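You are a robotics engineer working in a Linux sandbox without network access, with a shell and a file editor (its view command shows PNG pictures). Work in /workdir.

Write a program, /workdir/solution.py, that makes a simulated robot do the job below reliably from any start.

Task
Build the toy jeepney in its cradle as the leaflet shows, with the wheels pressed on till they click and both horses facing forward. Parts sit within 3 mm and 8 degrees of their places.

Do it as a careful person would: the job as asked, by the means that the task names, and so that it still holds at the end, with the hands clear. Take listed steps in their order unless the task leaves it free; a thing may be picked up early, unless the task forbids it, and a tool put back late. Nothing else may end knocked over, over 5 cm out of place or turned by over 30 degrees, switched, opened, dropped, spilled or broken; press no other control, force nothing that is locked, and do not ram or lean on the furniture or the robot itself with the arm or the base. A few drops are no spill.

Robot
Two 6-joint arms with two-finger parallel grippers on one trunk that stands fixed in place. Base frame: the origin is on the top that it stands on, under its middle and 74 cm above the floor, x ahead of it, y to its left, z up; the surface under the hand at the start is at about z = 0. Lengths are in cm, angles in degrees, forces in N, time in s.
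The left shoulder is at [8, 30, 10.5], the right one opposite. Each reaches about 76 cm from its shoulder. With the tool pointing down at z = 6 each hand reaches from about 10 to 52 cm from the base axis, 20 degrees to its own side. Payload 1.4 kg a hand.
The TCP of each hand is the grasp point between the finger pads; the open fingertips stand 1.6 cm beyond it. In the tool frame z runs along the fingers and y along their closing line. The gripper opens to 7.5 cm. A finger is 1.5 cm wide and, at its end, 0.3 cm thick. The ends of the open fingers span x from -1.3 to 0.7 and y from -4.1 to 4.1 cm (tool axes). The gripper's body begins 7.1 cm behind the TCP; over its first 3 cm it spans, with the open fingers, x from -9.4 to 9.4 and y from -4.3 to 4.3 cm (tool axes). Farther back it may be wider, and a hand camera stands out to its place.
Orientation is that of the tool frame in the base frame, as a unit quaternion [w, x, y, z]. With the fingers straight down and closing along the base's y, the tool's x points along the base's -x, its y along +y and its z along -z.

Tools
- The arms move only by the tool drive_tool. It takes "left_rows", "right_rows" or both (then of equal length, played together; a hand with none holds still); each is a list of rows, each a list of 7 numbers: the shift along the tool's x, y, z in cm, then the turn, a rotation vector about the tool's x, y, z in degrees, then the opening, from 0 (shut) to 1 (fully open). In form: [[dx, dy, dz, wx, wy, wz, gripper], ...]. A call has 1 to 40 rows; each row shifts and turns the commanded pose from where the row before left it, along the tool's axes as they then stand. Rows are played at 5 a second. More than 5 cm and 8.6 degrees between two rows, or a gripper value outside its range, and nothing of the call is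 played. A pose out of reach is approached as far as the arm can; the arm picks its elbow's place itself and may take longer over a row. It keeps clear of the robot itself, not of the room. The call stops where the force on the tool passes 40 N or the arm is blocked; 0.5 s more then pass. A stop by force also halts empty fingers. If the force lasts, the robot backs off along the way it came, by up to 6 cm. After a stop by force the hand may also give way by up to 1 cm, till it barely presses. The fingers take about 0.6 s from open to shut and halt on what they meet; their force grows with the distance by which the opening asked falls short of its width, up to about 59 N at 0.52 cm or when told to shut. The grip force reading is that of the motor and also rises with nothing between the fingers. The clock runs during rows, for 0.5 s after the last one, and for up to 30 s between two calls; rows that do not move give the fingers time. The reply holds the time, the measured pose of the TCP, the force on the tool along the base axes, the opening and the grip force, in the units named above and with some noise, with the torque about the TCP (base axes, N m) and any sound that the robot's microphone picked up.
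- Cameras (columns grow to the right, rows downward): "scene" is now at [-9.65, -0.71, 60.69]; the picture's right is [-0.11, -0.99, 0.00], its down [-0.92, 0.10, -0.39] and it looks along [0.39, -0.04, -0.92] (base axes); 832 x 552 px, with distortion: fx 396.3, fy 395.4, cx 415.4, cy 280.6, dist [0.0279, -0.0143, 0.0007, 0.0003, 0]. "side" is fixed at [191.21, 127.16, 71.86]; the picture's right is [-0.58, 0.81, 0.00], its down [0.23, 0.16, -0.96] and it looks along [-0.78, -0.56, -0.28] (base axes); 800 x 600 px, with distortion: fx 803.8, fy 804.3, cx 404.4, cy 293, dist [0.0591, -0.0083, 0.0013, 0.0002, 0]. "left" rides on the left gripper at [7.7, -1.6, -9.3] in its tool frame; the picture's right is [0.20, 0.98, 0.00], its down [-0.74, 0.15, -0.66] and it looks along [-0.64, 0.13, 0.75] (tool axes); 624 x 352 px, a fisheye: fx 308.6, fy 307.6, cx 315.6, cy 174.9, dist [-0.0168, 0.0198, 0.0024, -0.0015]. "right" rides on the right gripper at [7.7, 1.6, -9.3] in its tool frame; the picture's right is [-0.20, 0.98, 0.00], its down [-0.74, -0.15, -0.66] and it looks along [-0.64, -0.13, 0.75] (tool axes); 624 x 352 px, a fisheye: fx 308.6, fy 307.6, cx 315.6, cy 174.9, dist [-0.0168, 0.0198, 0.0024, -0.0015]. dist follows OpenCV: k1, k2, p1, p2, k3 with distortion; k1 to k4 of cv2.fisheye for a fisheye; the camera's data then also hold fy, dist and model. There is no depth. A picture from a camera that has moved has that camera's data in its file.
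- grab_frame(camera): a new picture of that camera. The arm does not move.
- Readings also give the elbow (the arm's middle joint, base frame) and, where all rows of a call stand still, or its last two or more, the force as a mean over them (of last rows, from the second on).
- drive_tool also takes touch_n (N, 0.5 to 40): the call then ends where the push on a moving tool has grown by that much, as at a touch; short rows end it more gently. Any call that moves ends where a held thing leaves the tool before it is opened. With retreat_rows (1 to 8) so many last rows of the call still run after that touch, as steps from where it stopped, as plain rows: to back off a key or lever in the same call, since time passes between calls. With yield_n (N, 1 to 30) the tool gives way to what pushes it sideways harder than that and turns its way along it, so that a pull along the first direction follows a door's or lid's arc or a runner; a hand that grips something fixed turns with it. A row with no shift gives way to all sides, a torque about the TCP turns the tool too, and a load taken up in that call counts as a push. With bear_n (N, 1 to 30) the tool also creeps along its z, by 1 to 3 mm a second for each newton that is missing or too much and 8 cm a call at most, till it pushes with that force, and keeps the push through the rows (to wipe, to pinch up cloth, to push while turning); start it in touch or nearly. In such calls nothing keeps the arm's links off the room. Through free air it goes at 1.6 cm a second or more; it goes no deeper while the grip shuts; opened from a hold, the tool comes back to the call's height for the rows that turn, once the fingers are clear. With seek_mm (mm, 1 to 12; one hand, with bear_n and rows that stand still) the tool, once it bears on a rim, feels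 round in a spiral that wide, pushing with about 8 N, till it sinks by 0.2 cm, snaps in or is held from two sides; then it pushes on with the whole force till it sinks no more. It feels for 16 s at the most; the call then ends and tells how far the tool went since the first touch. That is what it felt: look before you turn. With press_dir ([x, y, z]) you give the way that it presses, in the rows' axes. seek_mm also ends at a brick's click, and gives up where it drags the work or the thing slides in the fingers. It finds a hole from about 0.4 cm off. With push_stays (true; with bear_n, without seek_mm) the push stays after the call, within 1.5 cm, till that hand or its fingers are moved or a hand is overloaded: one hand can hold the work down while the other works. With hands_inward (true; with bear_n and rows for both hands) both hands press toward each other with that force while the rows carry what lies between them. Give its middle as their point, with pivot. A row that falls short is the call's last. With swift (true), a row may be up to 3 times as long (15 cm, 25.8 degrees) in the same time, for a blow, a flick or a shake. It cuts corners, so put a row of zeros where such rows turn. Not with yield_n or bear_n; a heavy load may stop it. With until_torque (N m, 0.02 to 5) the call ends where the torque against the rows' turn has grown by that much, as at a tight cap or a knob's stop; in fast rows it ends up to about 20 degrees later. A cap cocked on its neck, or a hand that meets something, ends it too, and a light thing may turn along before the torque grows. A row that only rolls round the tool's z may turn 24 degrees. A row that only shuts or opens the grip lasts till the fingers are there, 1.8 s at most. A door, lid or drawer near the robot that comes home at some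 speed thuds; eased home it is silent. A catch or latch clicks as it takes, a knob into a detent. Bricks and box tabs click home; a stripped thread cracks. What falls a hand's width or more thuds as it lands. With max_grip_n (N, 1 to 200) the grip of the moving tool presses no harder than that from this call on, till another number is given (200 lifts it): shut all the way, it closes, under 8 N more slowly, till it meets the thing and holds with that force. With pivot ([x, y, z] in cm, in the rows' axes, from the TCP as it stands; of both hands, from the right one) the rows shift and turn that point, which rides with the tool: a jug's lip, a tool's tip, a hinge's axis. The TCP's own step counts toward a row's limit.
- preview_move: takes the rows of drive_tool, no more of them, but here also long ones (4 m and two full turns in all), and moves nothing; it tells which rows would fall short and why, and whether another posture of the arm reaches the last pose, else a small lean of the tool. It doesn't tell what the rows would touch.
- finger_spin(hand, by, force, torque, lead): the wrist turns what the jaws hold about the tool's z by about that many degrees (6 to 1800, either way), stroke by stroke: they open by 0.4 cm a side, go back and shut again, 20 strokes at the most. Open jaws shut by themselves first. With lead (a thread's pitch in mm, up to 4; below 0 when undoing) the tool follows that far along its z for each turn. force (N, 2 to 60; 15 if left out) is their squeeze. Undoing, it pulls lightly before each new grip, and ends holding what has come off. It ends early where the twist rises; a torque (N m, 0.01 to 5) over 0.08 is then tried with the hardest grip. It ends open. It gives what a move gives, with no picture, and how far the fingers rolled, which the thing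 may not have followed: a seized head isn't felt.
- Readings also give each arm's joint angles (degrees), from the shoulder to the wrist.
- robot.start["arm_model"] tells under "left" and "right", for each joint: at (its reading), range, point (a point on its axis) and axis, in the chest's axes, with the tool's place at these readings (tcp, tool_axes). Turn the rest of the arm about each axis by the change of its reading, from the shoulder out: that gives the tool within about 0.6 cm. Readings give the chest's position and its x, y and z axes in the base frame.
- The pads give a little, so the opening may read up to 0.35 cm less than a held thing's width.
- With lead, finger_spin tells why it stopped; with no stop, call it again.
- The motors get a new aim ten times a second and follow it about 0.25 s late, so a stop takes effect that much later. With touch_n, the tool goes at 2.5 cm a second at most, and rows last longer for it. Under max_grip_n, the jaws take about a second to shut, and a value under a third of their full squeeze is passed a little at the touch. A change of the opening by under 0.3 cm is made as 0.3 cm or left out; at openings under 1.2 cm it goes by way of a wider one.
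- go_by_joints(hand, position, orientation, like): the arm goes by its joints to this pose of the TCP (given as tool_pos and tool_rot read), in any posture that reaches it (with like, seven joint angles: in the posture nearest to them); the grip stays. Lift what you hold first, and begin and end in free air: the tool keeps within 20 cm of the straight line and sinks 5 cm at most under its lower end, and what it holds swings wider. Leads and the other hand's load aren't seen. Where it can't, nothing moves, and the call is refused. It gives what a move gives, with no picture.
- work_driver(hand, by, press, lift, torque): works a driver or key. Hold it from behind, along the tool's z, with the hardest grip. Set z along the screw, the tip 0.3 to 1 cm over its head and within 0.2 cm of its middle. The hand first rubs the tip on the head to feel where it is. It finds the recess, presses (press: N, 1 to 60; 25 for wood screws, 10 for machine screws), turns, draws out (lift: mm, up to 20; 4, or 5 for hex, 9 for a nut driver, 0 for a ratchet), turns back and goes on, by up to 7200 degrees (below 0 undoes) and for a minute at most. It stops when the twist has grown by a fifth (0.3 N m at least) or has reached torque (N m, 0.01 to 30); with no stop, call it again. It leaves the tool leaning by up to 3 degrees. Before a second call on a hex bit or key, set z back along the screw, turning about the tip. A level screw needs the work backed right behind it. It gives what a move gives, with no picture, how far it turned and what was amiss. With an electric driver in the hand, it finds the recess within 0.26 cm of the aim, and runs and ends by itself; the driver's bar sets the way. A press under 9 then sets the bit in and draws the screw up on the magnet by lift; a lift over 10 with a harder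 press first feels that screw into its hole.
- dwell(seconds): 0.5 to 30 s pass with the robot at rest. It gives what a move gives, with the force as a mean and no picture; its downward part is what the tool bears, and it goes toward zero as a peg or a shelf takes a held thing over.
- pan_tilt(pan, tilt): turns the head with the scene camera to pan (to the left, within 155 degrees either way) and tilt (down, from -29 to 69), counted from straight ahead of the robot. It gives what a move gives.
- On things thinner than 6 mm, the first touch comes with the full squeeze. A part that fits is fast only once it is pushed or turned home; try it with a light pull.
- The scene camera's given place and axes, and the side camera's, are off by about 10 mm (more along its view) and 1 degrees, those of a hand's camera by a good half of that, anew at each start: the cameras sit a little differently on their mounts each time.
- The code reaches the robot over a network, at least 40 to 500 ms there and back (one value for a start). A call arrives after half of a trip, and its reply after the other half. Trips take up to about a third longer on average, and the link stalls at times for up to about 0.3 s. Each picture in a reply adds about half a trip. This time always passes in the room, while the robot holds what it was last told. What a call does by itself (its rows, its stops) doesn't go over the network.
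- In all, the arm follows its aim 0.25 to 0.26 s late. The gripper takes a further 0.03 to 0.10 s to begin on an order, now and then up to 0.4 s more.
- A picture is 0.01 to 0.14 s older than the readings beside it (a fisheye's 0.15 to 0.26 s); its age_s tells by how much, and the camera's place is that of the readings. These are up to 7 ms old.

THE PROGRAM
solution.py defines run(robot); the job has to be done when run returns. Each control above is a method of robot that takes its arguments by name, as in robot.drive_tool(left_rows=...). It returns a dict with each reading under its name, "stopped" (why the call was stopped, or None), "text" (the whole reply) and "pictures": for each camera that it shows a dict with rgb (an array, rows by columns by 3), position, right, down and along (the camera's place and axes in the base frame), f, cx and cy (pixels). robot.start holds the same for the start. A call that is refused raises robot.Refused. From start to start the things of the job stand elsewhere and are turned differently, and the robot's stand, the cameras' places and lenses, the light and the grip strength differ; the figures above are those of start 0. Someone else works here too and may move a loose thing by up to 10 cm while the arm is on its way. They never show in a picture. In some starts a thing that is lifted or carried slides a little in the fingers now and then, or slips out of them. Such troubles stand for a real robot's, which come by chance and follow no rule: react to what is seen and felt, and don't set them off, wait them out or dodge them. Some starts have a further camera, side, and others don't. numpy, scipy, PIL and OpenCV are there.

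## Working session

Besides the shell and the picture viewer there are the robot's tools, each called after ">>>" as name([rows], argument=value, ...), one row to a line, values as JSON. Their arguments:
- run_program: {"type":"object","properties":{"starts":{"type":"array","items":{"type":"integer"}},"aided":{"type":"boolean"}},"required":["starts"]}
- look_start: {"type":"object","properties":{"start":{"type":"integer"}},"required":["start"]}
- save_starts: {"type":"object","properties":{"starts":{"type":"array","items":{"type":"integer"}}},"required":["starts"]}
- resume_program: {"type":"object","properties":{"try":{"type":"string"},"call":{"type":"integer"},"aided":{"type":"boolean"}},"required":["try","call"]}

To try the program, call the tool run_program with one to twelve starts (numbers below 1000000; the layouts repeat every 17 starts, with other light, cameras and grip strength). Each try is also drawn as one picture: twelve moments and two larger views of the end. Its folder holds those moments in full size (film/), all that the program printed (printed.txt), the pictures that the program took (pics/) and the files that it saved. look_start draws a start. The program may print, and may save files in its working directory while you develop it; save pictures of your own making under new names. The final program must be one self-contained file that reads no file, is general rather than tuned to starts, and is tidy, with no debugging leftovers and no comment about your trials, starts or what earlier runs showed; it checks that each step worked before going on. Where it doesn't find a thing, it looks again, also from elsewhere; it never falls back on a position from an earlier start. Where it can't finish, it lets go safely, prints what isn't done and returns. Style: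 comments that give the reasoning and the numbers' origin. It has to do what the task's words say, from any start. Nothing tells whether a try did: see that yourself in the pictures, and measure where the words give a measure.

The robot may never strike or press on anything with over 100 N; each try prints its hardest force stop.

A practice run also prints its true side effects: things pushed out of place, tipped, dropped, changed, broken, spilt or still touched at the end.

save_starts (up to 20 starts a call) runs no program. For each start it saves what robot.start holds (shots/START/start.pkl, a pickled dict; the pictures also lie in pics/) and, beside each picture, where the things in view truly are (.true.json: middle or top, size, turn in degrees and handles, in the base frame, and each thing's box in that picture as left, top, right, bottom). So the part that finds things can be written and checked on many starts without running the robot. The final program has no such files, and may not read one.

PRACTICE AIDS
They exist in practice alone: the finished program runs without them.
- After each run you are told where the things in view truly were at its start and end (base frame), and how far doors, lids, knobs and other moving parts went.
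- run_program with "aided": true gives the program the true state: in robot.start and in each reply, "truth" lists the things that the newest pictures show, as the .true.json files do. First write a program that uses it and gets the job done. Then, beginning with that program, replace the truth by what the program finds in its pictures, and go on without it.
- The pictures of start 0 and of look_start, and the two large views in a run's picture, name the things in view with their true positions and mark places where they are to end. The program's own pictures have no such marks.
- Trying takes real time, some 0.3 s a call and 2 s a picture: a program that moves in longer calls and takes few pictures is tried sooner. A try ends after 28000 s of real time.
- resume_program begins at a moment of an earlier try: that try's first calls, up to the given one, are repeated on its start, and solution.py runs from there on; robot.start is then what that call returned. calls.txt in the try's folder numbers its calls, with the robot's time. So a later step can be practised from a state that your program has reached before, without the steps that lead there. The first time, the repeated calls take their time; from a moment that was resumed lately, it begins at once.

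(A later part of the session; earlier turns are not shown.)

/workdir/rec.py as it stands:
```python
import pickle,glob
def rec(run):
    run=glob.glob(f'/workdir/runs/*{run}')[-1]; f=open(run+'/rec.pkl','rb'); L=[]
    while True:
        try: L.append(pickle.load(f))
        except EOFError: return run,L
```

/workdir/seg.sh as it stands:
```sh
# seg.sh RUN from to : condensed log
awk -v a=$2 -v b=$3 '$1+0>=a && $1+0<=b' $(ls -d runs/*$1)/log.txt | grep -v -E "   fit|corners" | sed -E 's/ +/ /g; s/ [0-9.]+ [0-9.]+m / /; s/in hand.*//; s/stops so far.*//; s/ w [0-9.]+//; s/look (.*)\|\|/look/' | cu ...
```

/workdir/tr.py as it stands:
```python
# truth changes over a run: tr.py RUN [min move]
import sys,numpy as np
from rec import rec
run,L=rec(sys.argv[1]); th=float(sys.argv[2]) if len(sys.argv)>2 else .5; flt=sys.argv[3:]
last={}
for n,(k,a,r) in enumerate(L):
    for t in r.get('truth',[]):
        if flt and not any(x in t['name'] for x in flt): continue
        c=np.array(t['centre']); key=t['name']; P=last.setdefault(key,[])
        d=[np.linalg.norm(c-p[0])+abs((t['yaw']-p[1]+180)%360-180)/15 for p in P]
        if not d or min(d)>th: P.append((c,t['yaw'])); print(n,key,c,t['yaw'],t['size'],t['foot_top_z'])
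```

```bash
cd /workdir && export OMP_NUM_THREADS=1 OPENBLAS_NUM_THREADS=1 && python tr.py 022_start199 0.15 bonnet horse 2>&1 | awk '$1>440 && $1<620' | cut -c1-100 | head -n 50;  bash seg.sh 022_start192 180 206 200 | cut -c1-150;  python tr.py 022_start192 0.15 bonnet | cut -c1-100
```

```text
476 toy horse [38.3 13.   3.8] -85.0 [3.0, 0.8, 3.6] [2.0, 5.6]
478 toy horse [15.5 33.8 12.7] -3.0 [3.0, 0.8, 3.6] [10.8, 14.6]
480 toy horse [15.1 33.4 10.9] -4.0 [3.0, 0.8, 3.6] [9.0, 12.8]
482 toy horse [15.4 33.5 10.8] -3.0 [3.0, 0.8, 3.6] [8.9, 12.7]
483 toy horse [15.5 33.6 10.9] -3.0 [3.0, 0.8, 3.6] [9.0, 12.8]
484 toy horse [15.5 33.5 10.4] -4.0 [3.0, 0.8, 3.6] [8.6, 12.3]
485 toy horse [15.5 33.5 10.2] -3.0 [3.0, 0.8, 3.6] [8.4, 12.1]
488 toy horse [15.4 33.3 10. ] -2.0 [3.0, 0.8, 3.6] [8.2, 11.8]
498 toy horse [36.9 53.5  3.8] 89.0 [3.0, 0.8, 3.6] [2.0, 5.7]
500 toy horse [15.6 36.6 12.6] 0.0 [3.0, 0.8, 3.6] [10.7, 14.4]
502 toy horse [15.3 36.5 11.1] 0.0 [3.0, 0.8, 3.6] [9.2, 12.9]
504 toy horse [15.4 36.6 10.9] 0.0 [3.0, 0.8, 3.6] [9.1, 12.7]
505 toy horse [15.4 36.5 10.2] 0.0 [3.0, 0.8, 3.6] [8.4, 12.0]
506 toy horse [15.4 36.5 10. ] 0.0 [3.0, 0.8, 3.6] [8.2, 11.8]
522 toy horse [15.4 36.5 11.4] 0.0 [3.0, 0.8, 3.6] [9.6, 13.2]
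524 toy horse [15.9 36.5 11.9] 0.0 [3.0, 0.8, 3.6] [10.1, 13.8]
526 toy horse [15.7 36.5 10.6] 0.0 [3.0, 0.8, 3.6] [8.8, 12.5]
530 toy horse [15.9 36.6 10.6] 0.0 [3.0, 0.8, 3.6] [8.8, 12.5]
533 toy horse [15.6 36.9 10.7] 0.0 [3.0, 0.8, 3.6] [8.9, 12.6]
535 toy horse [15.5 36.8 10.6] 0.0 [3.0, 0.8, 3.6] [8.8, 12.5]
536 toy bonnet [17.4 35.   6.8] 0.0 [7.2, 11.2, 4.0] [4.8, 8.9]
537 toy horse [15.6 36.8 10.6] 1.0 [3.0, 0.8, 3.6] [8.8, 12.5]
539 toy horse [16.  36.9 10.9] 0.0 [3.0, 0.8, 3.6] [9.0, 12.7]
541 toy horse [15.8 36.7 10.8] 0.0 [3.0, 0.8, 3.6] [8.9, 12.6]
544 toy horse [15.7 36.7 10.6] 0.0 [3.0, 0.8, 3.6] [8.8, 12.4]
545 toy horse [15.9 36.8 10.6] 0.0 [3.0, 0.8, 3.6] [8.8, 12.4]
567 toy horse [15.4 33.4 10. ] -1.0 [3.0, 0.8, 3.6] [8.2, 11.8]
574 toy horse [15.5 36.3 10.1] 1.0 [3.0, 0.8, 3.6] [8.2, 12.0]
574 toy horse [15.4 33.2 10. ] -1.0 [3.0, 0.8, 3.6] [8.2, 11.9]
575 toy horse [15.4 36.4 10. ] 1.0 [3.0, 0.8, 3.6] [8.2, 11.8]
582 toy horse [15.5 36.4 10.1] 0.0 [3.0, 0.8, 3.6] [8.2, 12.0]
582 toy horse [15.5 33.2 10.3] 1.0 [3.0, 0.8, 3.6] [8.3, 12.2]
583 toy horse [15.5 36.6 11.2] 1.0 [3.0, 0.8, 3.6] [9.2, 13.1]
583 toy horse [15.5 33.3 11.5] 1.0 [3.0, 0.8, 3.6] [9.5, 13.4]
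583 toy bonnet [17.2 35.   7.8] 1.0 [7.2, 11.2, 4.0] [5.6, 10.1]
585 toy horse [15.5 36.6 11.5] 1.0 [3.0, 0.8, 3.6] [9.6, 13.5]
585 toy horse [15.6 33.4 11.8] 1.0 [3.0, 0.8, 3.6] [9.8, 13.7]
585 toy bonnet [17.4 35.2  8.2] 1.0 [7.2, 11.2, 4.0] [6.0, 10.4]
587 toy horse [15.4 36.5 11.3] 1.0 [3.0, 0.8, 3.6] [9.4, 13.2]
587 toy bonnet [17.3 35.   8.1] 1.0 [7.2, 11.2, 4.0] [6.0, 10.1]
589 toy horse [15.4 36.4 11.1] 1.0 [3.0, 0.8, 3.6] [9.2, 13.0]
589 toy horse [15.4 33.2 11.4] 1.0 [3.0, 0.8, 3.6] [9.5, 13.3]
589 toy bonnet [17.3 34.9  7.9] 1.0 [7.2, 11.2, 4.0] [5.9, 9.9]
591 toy horse [15.6 36.4 11.2] 1.0 [3.0, 0.8, 3.6] [9.3, 13.1]
592 toy horse [15.4 36.4 10.5] 1.0 [3.0, 0.8, 3.6] [8.6, 12.4]
592 toy horse [15.4 33.2 10.7] 1.0 [3.0, 0.8, 3.6] [8.9, 12.6]
592 toy bonnet [17.3 34.9  7.3] 1.0 [7.2, 11.2, 4.0] [5.2, 9.4]
593 toy horse [15.5 36.5 10.2] 1.0 [3.0, 0.8, 3.6] [8.3, 12.1]
593 toy horse [15.5 33.2 10.5] 1.0 [3.0, 0.8, 3.6] [8.6, 12.4]
595 toy horse [15.5 33.4 10. ] 1.0 [3.0, 0.8, 3.6] [8.2, 11.9]
 180 l rows 7 lag -0.25 -0.22 0.15 | -0.1 -0.4 -0.1 F 2 -1 1 
 180 peck -0.04 0.03 0.25 | 0.1 -0.0 0.0 aim 0.00 0.00 0.00 
 181 l rows 3 lag -0.18 -0.25 0.27 | -0.1 -0.3 -0.1 F -3 0 1 
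 181 seated -0.03 0.04 0.09 | 0.1 -0.0 0.0 
 182 l rows 2 lag -0.12 -0.28 0.34 | 0.1 -0.3 0.1 F -2 0 6 
 182 seated -0.03 0.04 0.04 | 0.0 0.1 0.2 
 182 seated -0.03 0.04 0.04 | 0.0 0.1 0.2 
 183 l rows 8 lag -0.15 -0.07 -0.13 | -0.2 -0.5 -0.4 F -0 0 -2 
 184 look true -4.3 0.1 7.9 yaw 0 err -0.06 -0.06 -0.10
 184 LEFT windscreen 0.06 -0.04 -0.05 | -1.1 -0.5 -0.9
 184 drag 6.07 76.23 54.79 4.91 -5.74 -6.93 0.00 -0.42 1.66 4.91 -0.38 -2.30 1.35
 185 l rows 16 lag 0.24 0.10 0.19 | 0.3 0.4 -0.3 F -6 -3 2 
 186 look true -6.0 56.6 2.0 yaw 187 err 5.02 -7.17 0.00
 186 SETBACK the bonnet is not where it was
 187 l rows 6 lag 0.03 -0.13 -0.02 | 0.0 -0.3 0.2 F 7 2 -0 
 188 look hand 0.75/0.4/873, left board 0.39/0.5/128 
 189 l rows 29 lag -0.20 0.18 0.12 | -0.6 0.0 0.5 F -8 -4 -1 
 190 look true -6.0 56.6 2.0 yaw 187 err 0.28 0.18 -0.01
 190 drag 1.09 73.22 65.38 3.88 -0.68 -8.97 0.00 4.58 3.02 3.89 1.85 -0.19 -0.51
 191 l rows 7 lag -0.06 -0.24 0.23 | -0.2 0.2 -0.1 F 0 1 3 
 192 look true -6.0 56.6 2.0 yaw 187 err 0.35 0.17 -0.01
 193 l rows 4 lag -0.17 0.22 0.13 | -0.5 -0.0 -0.3 F -4 -2 -1 
 194 look true -6.0 56.6 2.0 yaw 187 err 0.38 0.16 -0.01
 195 l rows 3 lag -0.12 -0.47 0.08 | 0.5 -0.1 -0.1 F -8 -3 1 
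 196 look true -6.0 56.6 2.0 yaw 187 err 0.36 0.23 -0.01
 197 l rows 3 lag -0.11 -0.12 0.11 | 0.2 -0.5 -0.1 F 3 1 1 
 198 l rows 2 lag -0.25 0.13 0.11 | -0.2 -0.2 0.0 F 11 4 -3 
 199 l rows 2 lag -0.18 0.13 0.08 | -0.1 0.1 -0.0 F 4 2 -1 
 200 l rows 25 lag -0.25 0.33 0.05 | -0.2 -0.1 -0.4 F -1 1 -4 
 201 l rows 4 lag -0.38 0.17 0.02 | -0.0 -0.1 0.1 F -6 -2 -2 
 202 l rows 7 lag -0.31 0.04 0.06 | -0.0 -0.3 0.6 F 5 2 -1 
 203 look hand 0.66/0.7/873, left board 0.87/0.7/119 
 204 l rows 29 lag 0.12 0.11 0.32 | -0.1 -0.3 -0.4 F -8 -3 -1 
 205 look true -5.6 56.6 2.0 yaw 198 err 0.32 0.20 -0.00
 205 SETBACK there is no way to bring the bonnet to its place
 206 l rows 4 lag 0.23 0.19 0.26 | -0.2 0.1 -0.3 F -12 -4 -3 
0 toy bonnet [76.9 56.3  2. ] 143.0 [7.2, 11.2, 4.0] [0.0, 4.0]
124 toy bonnet [79.  64.8  2. ] 142.0 [7.2, 11.2, 4.0] [0.0, 4.0]
200 toy bonnet [79.3 64.5  2. ] 153.0 [7.2, 11.2, 4.0] [0.0, 4.0]
```

```bash
cd /workdir && wc -l src/*.py && cat src/n_builder.py
```

```text
   188 src/a_geom.py
   141 src/b_kit.py
   329 src/c_vision.py
    75 src/d_arm.py
   185 src/e_belief.py
   283 src/f_world.py
   155 src/g_plan.py
   178 src/h_arm.py
   129 src/i_grips.py
   261 src/j_planner.py
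   302 src/k_scout.py
   136 src/m_seat.py
   456 src/n_builder.py
  2818 total


# ----------------------------------------------------------------------------------------------
# The work.
# ----------------------------------------------------------------------------------------------
JUST_GRIPPED = spread((0.06, 0.03, 0.05), (0.7, 1.5, 0.7))
CARRIED = spread((0.05, 0.005, 0.04), (0.1, 1, 0.1))
TOUCHED = spread((0.06, 0.06, 0), (0, 0, 0.4))      # the play of the chassis in its cradle
ROOF_SLIDES = spread((0.25, 0.08, 0), (0, 0, 0.5))      # it has no stop lengthwise, and a peck drags it along
PECKS = 15          # a part mostly goes in at the first or second
JEEPNEY_BODY = Shape([box(-5.7, 12.3, -4.3, 4.3, 4, 12.1, ANY), box(-4.2, 8.6, -2.6, 2.6, 12, 14, ANY)])
WALLS = ("windscreen", "panel")     # what the roof lies on
BOARD_SLIDE = 3.5   # cm; well within the 5 cm that count as out of place
EASY_REACH = 62     # cm from an arm's foot; a grip reaches 68 cm at most, and then only at a slant


def foot_of(part):
    """Half the length and width of a part's underside."""
    return np.abs(part.shape.solids[0][0][:, :2]).max(0)


def as_left(part):
    """The doubt about a part that has been let go of: it may lean, or rest on a rim with one end."""
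    return spread((0.15, 0.15, 0.22), (*np.minimum(0.25 / foot_of(part)[::-1] / DEG, 3.5), 1.5))


class Builder(Scout):
    def __init__(self, robot):
        super().__init__(robot)
        self.seats, self.built = dict(self.steps()), set()
        self.failed, self.dragged, self.drawn, self.nudged = [], collections.defaultdict(list), False, False

    # ---- Taking a part ----

    def sight(self, arm, part):
        """Makes sure that the part, and the board that it may be in, are where they were."""
        before, found = part.pose, self.look(arm, part)
        for thing in part.chain:
            if found[thing] is False and thing is not self.chassis:
                thing.lost = True
                raise Setback(f"the {thing.kind} is not where it was")
        if np.linalg.norm(untwist(inv(before) @ part.pose) / spread(2.5, 25)) > 1:
            raise Setback(f"the {part.kind} has been moved")

    def approach(self, arm, part, aim, opening):
        """Goes to the pose aim(), which follows the part. A part that may have been moved or is
        known only roughly is first looked at from higher up."""
        doubt = np.trace(self.world.belief.doubt(self.world.belief.between(arm.hand, part)[1])[:3, :3])
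        if part.holder is None or doubt > 0.4 ** 2:
            for higher in (shift(5 * UP) @ aim(), shift(2 * UP) @ aim() @ shift(0, 0, -5)):
                q, room = arm.hand.posture(higher)
                if room > 3 * DEG and Space(self.world, arm.hand, max(opening, 4)).clearance(q)[0] > 1:
                    arm.travel(q, max(opening, 4))
                    self.sight(arm, part)
                    break
        q, room = arm.hand.posture(aim())
        if room < -1 * DEG:
            raise Setback("out of reach")
        arm.travel(q, opening)
        self.sight(arm, part)

    def grip(self, move):
        arm, part, opening = self.arms[move.hand], move.part, move.opening

        def aim(back=0):
            return part.pose @ move.grip @ move.skew @ shift(0, 0, -back)

        def check_the_way():        # a look may have shifted the aim
            space = Space(self.world, arm.hand, opening, [part], other_parked=True)
            if np.isinf(pose_costs(space, aim()[None], move.width, opening, LIFT, 2)[0]):
                raise Setback(f"the {part.kind} can't be taken as planned")
        self.approach(arm, part, lambda: arm.stood_off(aim()), opening)
        check_the_way()
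        arm.settle(arm.stood_off(aim()), 0.6)
        arm.glide(aim(STAND_OFF / 2))
        self.sight(arm, part)
        check_the_way()
        arm.settle(aim(STAND_OFF / 2), 0.3)
        if arm.glide(aim(), 0.7) or arm.miss(aim()) > 0.8:
            arm.glide(arm.stood_off(aim()))
            raise Setback(f"something is in the way of the {part.kind}")
        arm.open_to(0)
        trace("gripped", self, arm, move)
        # The pads give a little. A horse that is taken lengthwise may be met at its tail or its rump.
        if abs(arm.width - move.width + 0.1) > (0.6 if part.kind == "horse" and move.width > 1 else 0.4):
            arm.let_go(opening)
            part.loosen(NUDGED[0])
            part.lost = not self.look(arm, part)[part]
            raise Setback(f"the fingers did not close on the {part.kind}")
        arm.held_width = arm.width
        askew = spread((0.15, 0, 0.15), (0, 4, 0)) * np.linalg.norm(rotvec(move.skew[:3, :3])) / (15 * DEG)
        part.gripped_by(arm.hand, move.grip, JUST_GRIPPED + askew)
        if np.linalg.norm(arm.force) > 9:
            arm.relax()

    def pick(self, move):
        arm, part, holder = self.arms[move.hand], move.part, move.part.holder
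        self.grip(move)
        if part.kind == "windscreen" and holder is self.boards[1] and not self.drawn:
            self.drawn = self.draw_board(arm, holder)
        arm.glide(shift(LIFT) @ arm.hand.pose, 0.5)
        self.look(arm, part)

    def draw_board(self, arm, board):
        """The horse at the far end of the left board may be within reach only of a skewed grip. If so,
        the board is slid nearer by the windscreen, which is gripped but still in its slot."""
        world, start, middle, horse = self.world, board.local, board.pose[:3, 3], self.stock[1][3]
        space, way = Space(world, arm.hand, arm.width, [arm.load, board]), unit((arm.hand.links.foot - middle) * (1, 1, 0))

        def slide(share, veer, yaw):
            return shift(middle + share * BOARD_SLIDE * rot(veer * DEG * UP) @ way) @ flat(0, 0, share * yaw * DEG) @ shift(-middle)

        def is_free(*how):
            path = np.array([slide(share, *how) for share in (0.4, 0.7, 1)])
            q, room = arm.hand.postures(np.array([*path, shift(LIFT) @ path[-1]]) @ arm.hand.pose)
            skin = np.vstack([apply(T @ start, board.shape.skin) for T in path])
            return room.min() > 2 * DEG and space.clearance(q).min() > 0.3 and gaps(skin, np.zeros(len(skin)), space.bodies).min() > 0.8

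        def cost_of_horse(T):
            board.local = T @ start
            cost, board.local = Planner(world, horse, [arm.load]).take.min(), start
            return min(cost, 20)
        as_it_is = cost_of_horse(np.eye(4)) if horse.known and horse.holder is board else 0
        options = [(cost_of_horse(slide(1, *how)), how) for how in itertools.product((0, -25, -50, 25), (0, -10, 10))
                   if as_it_is > 2.3 and is_free(*how)]
        trace("board", as_it_is, np.array([(cost, *how) for cost, how in sorted(options)[:3]]))
        if not options or min(options)[0] > as_it_is - 0.5:
            return False
        before = arm.hand.pose
        arm.glide(slide(1, *min(options)[1]) @ before, 0.4)
        moved_by = arm.hand.pose @ inv(before)
        board.local = flat(*apply(moved_by, middle)[:2], yaw_of(moved_by)) @ shift(-middle * (1, 1, 0)) @ start
        board.loosen(spread((0.35, 0.35, 0), (0, 0, 2.5)))      # the slot has play
        return True

    def drag(self, part):
        """Draws a far part nearer, pressing on its edge with about 5 N, or first clears the way for
        that. False if there is no call for it, or no means."""
        place, skin = part.pose[:3, 3], apply(part.pose, part.shape.skin)
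        hand = min(self.arms, key=lambda hand: np.linalg.norm(hand.links.foot - place))
        if part.holder is not None or np.linalg.norm(hand.links.foot - place) < EASY_REACH or len(self.dragged[part]) > 5:
            return False
        gain, touch, pull = plan_drag(self.world, hand, part, self.dragged[part])
        way = unit(hand.links.foot - place)
        blockers = [thing for cm in range(2, 8) for thing in self.waiting(part)
                    if gaps(skin + cm * way, np.zeros(len(skin)), [(thing.shape, thing.pose)]).min() < 0.8]
        if gain < 3.5 and blockers and (self.clear_away(blockers[0], [place, place + 6 * way]) or self.drag(blockers[0])):
            return True
        if not gain:
            return False
        arm = self.use(hand)
        self.dragged[part].append(touch[:3, 3])
        trace("drag", gain, (part.pose @ touch)[:3, 3], pull, untwist(touch))
        self.approach(arm, part, lambda: shift(2.5 * UP + 1.5 * unit(pull)) @ part.pose @ touch, 0)
        arm.glide(shift(0.8 * UP) @ part.pose @ touch)
        self.sight(arm, part)
        arm.settle(shift(0.6 * UP) @ part.pose @ touch, 0.2)
        down = arm.line_to(part.pose @ touch, 0.4)
        along = arm.line_to(shift(pull) @ part.pose @ touch, 0.6, down[-1])
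        up = arm.line_to(shift(pull + 3 * UP) @ part.pose @ touch, 1.0, along[-1])
        arm.play(down + [arm.leading(T, -5 * UP) for T in down[-1:] * 3 + along] + up)
        part.local, part.lost = shift(pull) @ part.local, True
        return True

    # ---- Setting it down ----

    def turned_to_suit(self, arm, seat):
        """The seat, with the held part turned the way that suits the hand best; None if none does."""
        part = arm.load
        turns = same_looking_turns(part)
        cost = pose_costs(Space(self.world, arm.hand, OPEN, [part], other_parked=True), seat_pose(seat) @ turns @ inv(part.local),
                          arm.width, arm.width + SPARE_TO_LEAVE, way_out_of(seat), 1)
        return seat._replace(local=seat.local @ turns[cost.argmin()]) if np.isfinite(cost.min()) else None

    def place(self, arm, seat):
        """Brings the held part into the seat, looking and feeling; it is still held at the end."""
        part, seating = arm.load, Seating(arm, seat)
        watch = [part] + [seat.holder] * (seat.holder is not None)
        q, room = arm.hand.postures(np.array([shift(up * UP) @ seating.aim(gap)
                                              for gap, up in ((seating.above + 0.7, 0.8), (1.5, 3), (1.5, 0))]))
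        arm.travel(q[np.argmax(np.minimum(Space(self.world, arm.hand, arm.width).clearance(q), 0.4) - (room < 0))])
        part.loosen(CARRIED)
        if self.look(arm, *watch).get(seat.holder) is False and seat.holder is not self.chassis:
            seat.holder.lost = True
            raise Setback(f"the {seat.holder.kind} is not where it was")
        arm.glide(seating.aim(seating.above), 0.6)
        if seat.holder is None:
            lead = arm.lead
            # It goes on till it meets the table, whose height is known less well than a seat's.
            if not any(seating.lower(-0.8) < 0.5 or arm.force @ UP > 9 for _ in range(2)):
                raise Setback(f"the {part.kind} does not come down to the table")
            if arm.force @ UP > 9:      # or else the opened fingers would spring down
                arm.play([arm.command_for(arm.hand.pose, lead)])
            return
        in_a_row = 1 if seat.holder is self.roof else 3
        for _ in range(PECKS // in_a_row):
            self.look(arm, *watch)
            seating.hover()
            gone_home = any(seating.peck() for _ in range(in_a_row))
            seat.holder.loosen(ROOF_SLIDES if seat.holder is self.roof else TOUCHED)
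            if gone_home:
                return
            arm.play(seating.lifted())
            part.loosen(CARRIED)
        raise Misfit(f"the {part.kind} does not go into its place")

    def release(self, arm, seat):
        """Lets go, draws back, and tells whether the part sits in its seat."""
        part, clicked = arm.load, abs(way_out_of(seat) @ UP) < 0.5
        if seat.holder is None:
            part.hand_to(None, spread((0.1, 0.1, 0.15), 2))
        else:
            part.put(seat.holder, seat.local, IN_SLOT if clicked else as_left(part))
        arm.let_go(arm.width + SPARE_TO_LEAVE + 0.1)
        if clicked:
            self.look(arm)
            return True
        return self.sits(part, seat, arm.shoot())

    def sits(self, part, seat, shot):
        """Whether the part stands in its seat. If this picture leaves a doubt, more are taken, of its
        broad side. The roof's place along the body shows only from there."""
        eyes, seen = [], False
        for k in range(3):
            seen |= bool(self.study(shot, part)[part])
            trace("left", self, part, seat)
            if seen and (seat.holder is None or ((k or part is not self.roof) and self.gauge(part, seat, 1.5 * (k < 2)))):
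                return True
            if k < 2:
                eyes.append(shot.hand.camera.pose[:3, 3])
                shot = self.view(apply(part.pose, part.shape.centre), [part], eyes, part.pose[:3, foot_of(part).argmin()])
        part.lost = not seen
        return False

    def gauge(self, part, seat, sigmas):
        """Whether the part is upright with all its foot down, by so many sigmas; a corner on a rim
        would be 0.74 cm up. Slots keep most parts within the tolerance. Nothing does so for the roof,
        and it carries the sign, so it has to be laid nearer."""
        T, rows = self.world.belief.between(seat.holder, part)
        home = max(seat.local @ same_looking_turns(part), key=lambda X: np.sum(X[:3, :3] * T[:3, :3]))
        step, aside = untwist(inv(home) @ T), (apply(inv(home) @ T, part.shape.centre) - part.shape.centre)[:2]
        corners = [(*foot_of(part) * signs, 0) for signs in itertools.product(SIDES, SIDES)]
        gauges = np.vstack([np.c_[np.tile(UP, (4, 1)), np.cross(corners, UP)] / 0.37, np.eye(6)[3:] / (7 * DEG)])
        doubt = np.sqrt(self.world.belief.doubt(gauges @ rows).diagonal())
        off_place = np.linalg.norm(aside) / 0.21 if part is self.roof and part not in self.built else np.abs(aside).max() / 0.27
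        trace("corners", gauges @ step, "|", doubt, "|", aside)
        if max(off_place, *np.abs(gauges @ step) + sigmas * doubt) > 1:
            return False
        part.put(seat.holder, home @ flat(step[0], step[1], step[5]), IN_SLOT)
        return True

    # ---- The steps ----

    def carry_out(self, move):
        """Makes a move; gives the seat in which the part then sits."""
        trace("move", self, move)
        arm, part, seat = self.use(move.hand), move.part, move.seat
        self.failed.append(move)        # until it has worked
        roof_again = part is self.roof and part.holder is seat.holder is self.chassis
        # The panels lean freely, so the roof can slip aside with them. They would fall over if it
        # were lifted off; so the first try is to draw it back as it lies.
        self.nudged = roof_again and not self.nudged and \
            np.abs(untwist(inv(seat.local) @ part.local)[2:] / spread(0.2, (3, 1.2, 5))[2:]).max() < 1
        if self.nudged:
            self.grip(move)
            self.look(arm, part, seat.holder)
            seating = Seating(arm, seat)
            seating.centre(seating.aim(seating.short + 0.05))
            seat.holder.loosen(TOUCHED)
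        else:
            if arm.load is not part:
                self.pick(move)
            if roof_again:
                self.failed.pop()
                raise Misfit("the roof does not lie right on the walls")
            seat = self.turned_to_suit(arm, seat)
            if seat is None:
                raise Setback(f"the {part.kind} sits in the fingers otherwise than planned")
            self.place(arm, seat)
        if not self.release(arm, seat):
            raise Setback(f"the {part.kind} does not sit right")
        self.failed.pop()
        return move.seat

    def waiting(self, besides):
        """The parts that are not yet built in."""
        return [thing for thing in self.world.things if thing.known and thing.kind in FACES and thing is not besides
                and thing.holder in (None, *self.boards.values())]

    def clear_away(self, part, places):
        """Makes a move that takes the part away from these places, or else gives False."""
        move = Planner(self.world, part, keep_off=places, failed=self.failed).to_stop()
        if np.isfinite(move.cost):
            self.carry_out(move)
        return np.isfinite(move.cost)

    def fetch_early(self, part):
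        """The jeepney's body will be in the way of a hand that reaches low over it. A part that
        would then be hard to take is moved now to where it won't be."""
        for _ in range(3):
            with contextlib.suppress(Setback):
                self.take_stock(part.chain)
                now = Planner(self.world, part, failed=self.failed)
                with self.world.fence([(JEEPNEY_BODY, self.chassis.pose)]):
                    later = Planner(self.world, part)
                    trace("early", part.kind, now.take.min(), later.take.min())
                    if later.take.min() < max(2.3, now.take.min() + 1):
                        return
                    later.take, later.skew, later.opening = now.take, now.skew, now.opening
                    move = later.to_stop()
                if np.isfinite(move.cost):
                    self.carry_out(move)
                return

    def in_the_way(self, part, seat, places):
        """The waiting part without which there would be a move for this one, the nearest first.
        Where that move would end is added to the `places` that are to be kept free."""
        def distance(thing):
            return cKDTree(apply(thing.pose, thing.shape.skin)).query(places)[0].min()
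        near = sorted((thing for thing in self.waiting(part) if thing.holder is None or distance(thing) < 16), key=distance)

        def plan(without):
            return Planner(self.world, part, without).next_move(seat)
        if near and np.isfinite(plan(near).cost):
            for without in [[thing] for thing in near] + [near]:
                move = plan(without)
                if np.isfinite(move.cost):
                    places.append(seat_pose(move.seat)[:3, 3])
                    return min(without, key=distance)
        return None

    def take_stock(self, needed):
        for thing in self.world.things:
            if not thing.known and all(link.known for link in thing.chain[:-1]):
                if thing in needed or thing not in self.missing:
                    self.search(thing)
                if thing in needed and not thing.known:
                    raise Impasse(f"the {thing.kind} was not found")

    def advance(self, part, seat):
        """Does the next thing that brings the part nearer to its seat. True once it sits there."""
        held, places = self.left.load or self.right.load, [seat_pose(seat)[:3, 3], part.pose[:3, 3]]
        covers = [thing for thing in (self.sign, self.roof) if part.kind in WALLS and self.chassis in thing.chain[:-1]]
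        if held in (None, part) and seat.holder.known and not covers:
            planner = Planner(self.world, part, failed=self.failed)
            if planner.take.min() > 6 and self.drag(part):
                return False
            move = planner.next_move(seat)
            if np.isfinite(move.cost):
                return self.carry_out(move).local is seat.local
        other = held or next(iter(covers), None) or self.in_the_way(part, seat, places)
        self.built.discard(other)
        if not (other and (self.clear_away(other, places) or self.drag(other) or self.clear_away(other, [other.pose[:3, 3]]))):
            part.lost = held is None
            raise Impasse(f"there is no way to bring the {part.kind} to its place")
        return False

    def mount(self, part):
        """Gives up after many tries, or when no plan is found thrice, with a fresh look in between.
        The parts next to the seat are checked after a misfit, and whenever the roof is to cover them."""
        seat, reason, impasses, in_doubt = self.seats[part], "it took too many moves", 0, part is self.roof
        for _ in range(20):
            try:
                if not (self.left.load or self.right.load):
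                    self.take_stock(part.chain + seat.holder.chain)
                if in_doubt and part.holder is not self.chassis:
                    self.make_good(self.neighbours(part))
                    in_doubt = False
                elif self.advance(part, seat):
                    self.built.add(part)
                    print(f"The {part.kind} is in place.")
                    return
            except Setback as setback:
                reason = str(setback)
                print(f"Setback with the {part.kind}: {reason}.")
                trace("SETBACK", reason)
                impasses += isinstance(setback, Impasse)
                if impasses == 3:
                    break
                in_doubt |= isinstance(setback, Misfit) or (part is self.roof and part.holder is self.chassis)
        raise Defeat(reason)

    def neighbours(self, part):
        """The parts built in next to this one's seat. Wheels can't shift once they have clicked."""
        skin = apply(seat_pose(self.seats[part]), part.shape.skin)
        return [other for other, seat in self.seats.items() if other in self.built and other.kind != "wheel"
                and gaps(skin, np.zeros(len(skin)), [(other.shape, seat_pose(seat))]).min() < 0.7]

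    def still_sits(self, part):
        seat = self.seats[part]
        if part in self.built and part.known:
            part.loosen(as_left(part))
            for _ in range(3):
                with contextlib.suppress(Setback):
                    return self.sits(part, seat, self.view(apply(part.pose, part.shape.centre), [part]))
        return False

    def make_good(self, parts):
        """Looks at these parts again, and sets right what later steps have disturbed, until all pass.
        The roof hides too much of the walls to judge them; but if it lies right, they stand right."""
        for _ in range(8):
            shown = [part for part in parts if part.kind not in WALLS or self.roof.holder is not self.chassis]
            for part in self.built.intersection(shown):     # lest they mislead as landmarks
                part.loosen(as_left(part))
            wrong = next((part for part in shown if not self.still_sits(part)), None)
            if wrong is None:
                return
            trace("WRONG", wrong.kind)
            self.built.discard(wrong)
            self.mount(wrong)
        raise Defeat("the parts keep getting disturbed")

    def clear_hands(self):
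        """Sets down what is still held, and parks the arms."""
        for arm, _ in itertools.product(self.arms.values(), range(3)):
            with contextlib.suppress(Setback):
                if arm.load:
                    self.clear_away(arm.load, [])
                if np.abs(arm.q - arm.hand.parking).max() > 0.1:
                    arm.travel(arm.hand.parking)

    def steps(self):
        """The leaflet's steps: each part with its seat."""
        def on(holder, x, y, z):
            return Seat(holder, shift(x, y, z), LIFT)
        chassis, stock = self.chassis, self.stock
        steps = [(stock[side][k], Seat(chassis, flat(x, side * 5.05, (1 - side) * np.pi / 2, AXLE_Z), np.array([0, side * 1.5, 0])))
                 for side in (1, -1) for k, x in enumerate(AXLES_X)]
        steps += [(bench, on(chassis, 5.7, side * 1.95, DECK)) for bench, side in zip(self.benches, SIDES)]
        steps += [(stock[1][4], on(chassis, -4.39, 0, DECK)), (self.bonnet, on(chassis, -8.76, 0, DECK))]
        steps += [(stock[side][2], on(chassis, 4.19, side * 3.55, DECK)) for side in SIDES]
        steps += [(self.roof, on(chassis, 3.3, 0, 10.41)), (self.sign, on(self.roof, -7.08, 0, 1.16))]
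        return steps + [(stock[side][3], on(self.bonnet, -1.79, side * 1.6, 3.31)) for side in SIDES]


def run(robot):
    builder = Builder(robot)
    parts = list(builder.seats)
    builder.survey()
    try:
        for part in parts:
            trace("step", builder, parts.index(part))
            if part is parts[8]:        # the first panel
                for small in parts[-3:]:
                    builder.fetch_early(small)
            if part is parts[-2]:       # the first horse; a jolt can throw it off, so the roof is set right before
                builder.make_good([builder.roof, builder.sign])
            builder.mount(part)
        # All but wheels and benches stand loosely where the hand has gone on working.
        trace("step", builder, 14)
        builder.make_good(parts[6:])
        print("The jeepney is built.")
    except Defeat as defeat:
        left = ", ".join(part.kind for part in parts if part not in builder.built)
        print(f"Stopped, as {defeat}. Not in place: {left or 'none, but the last check was not finished'}.")
    builder.clear_hands()
```

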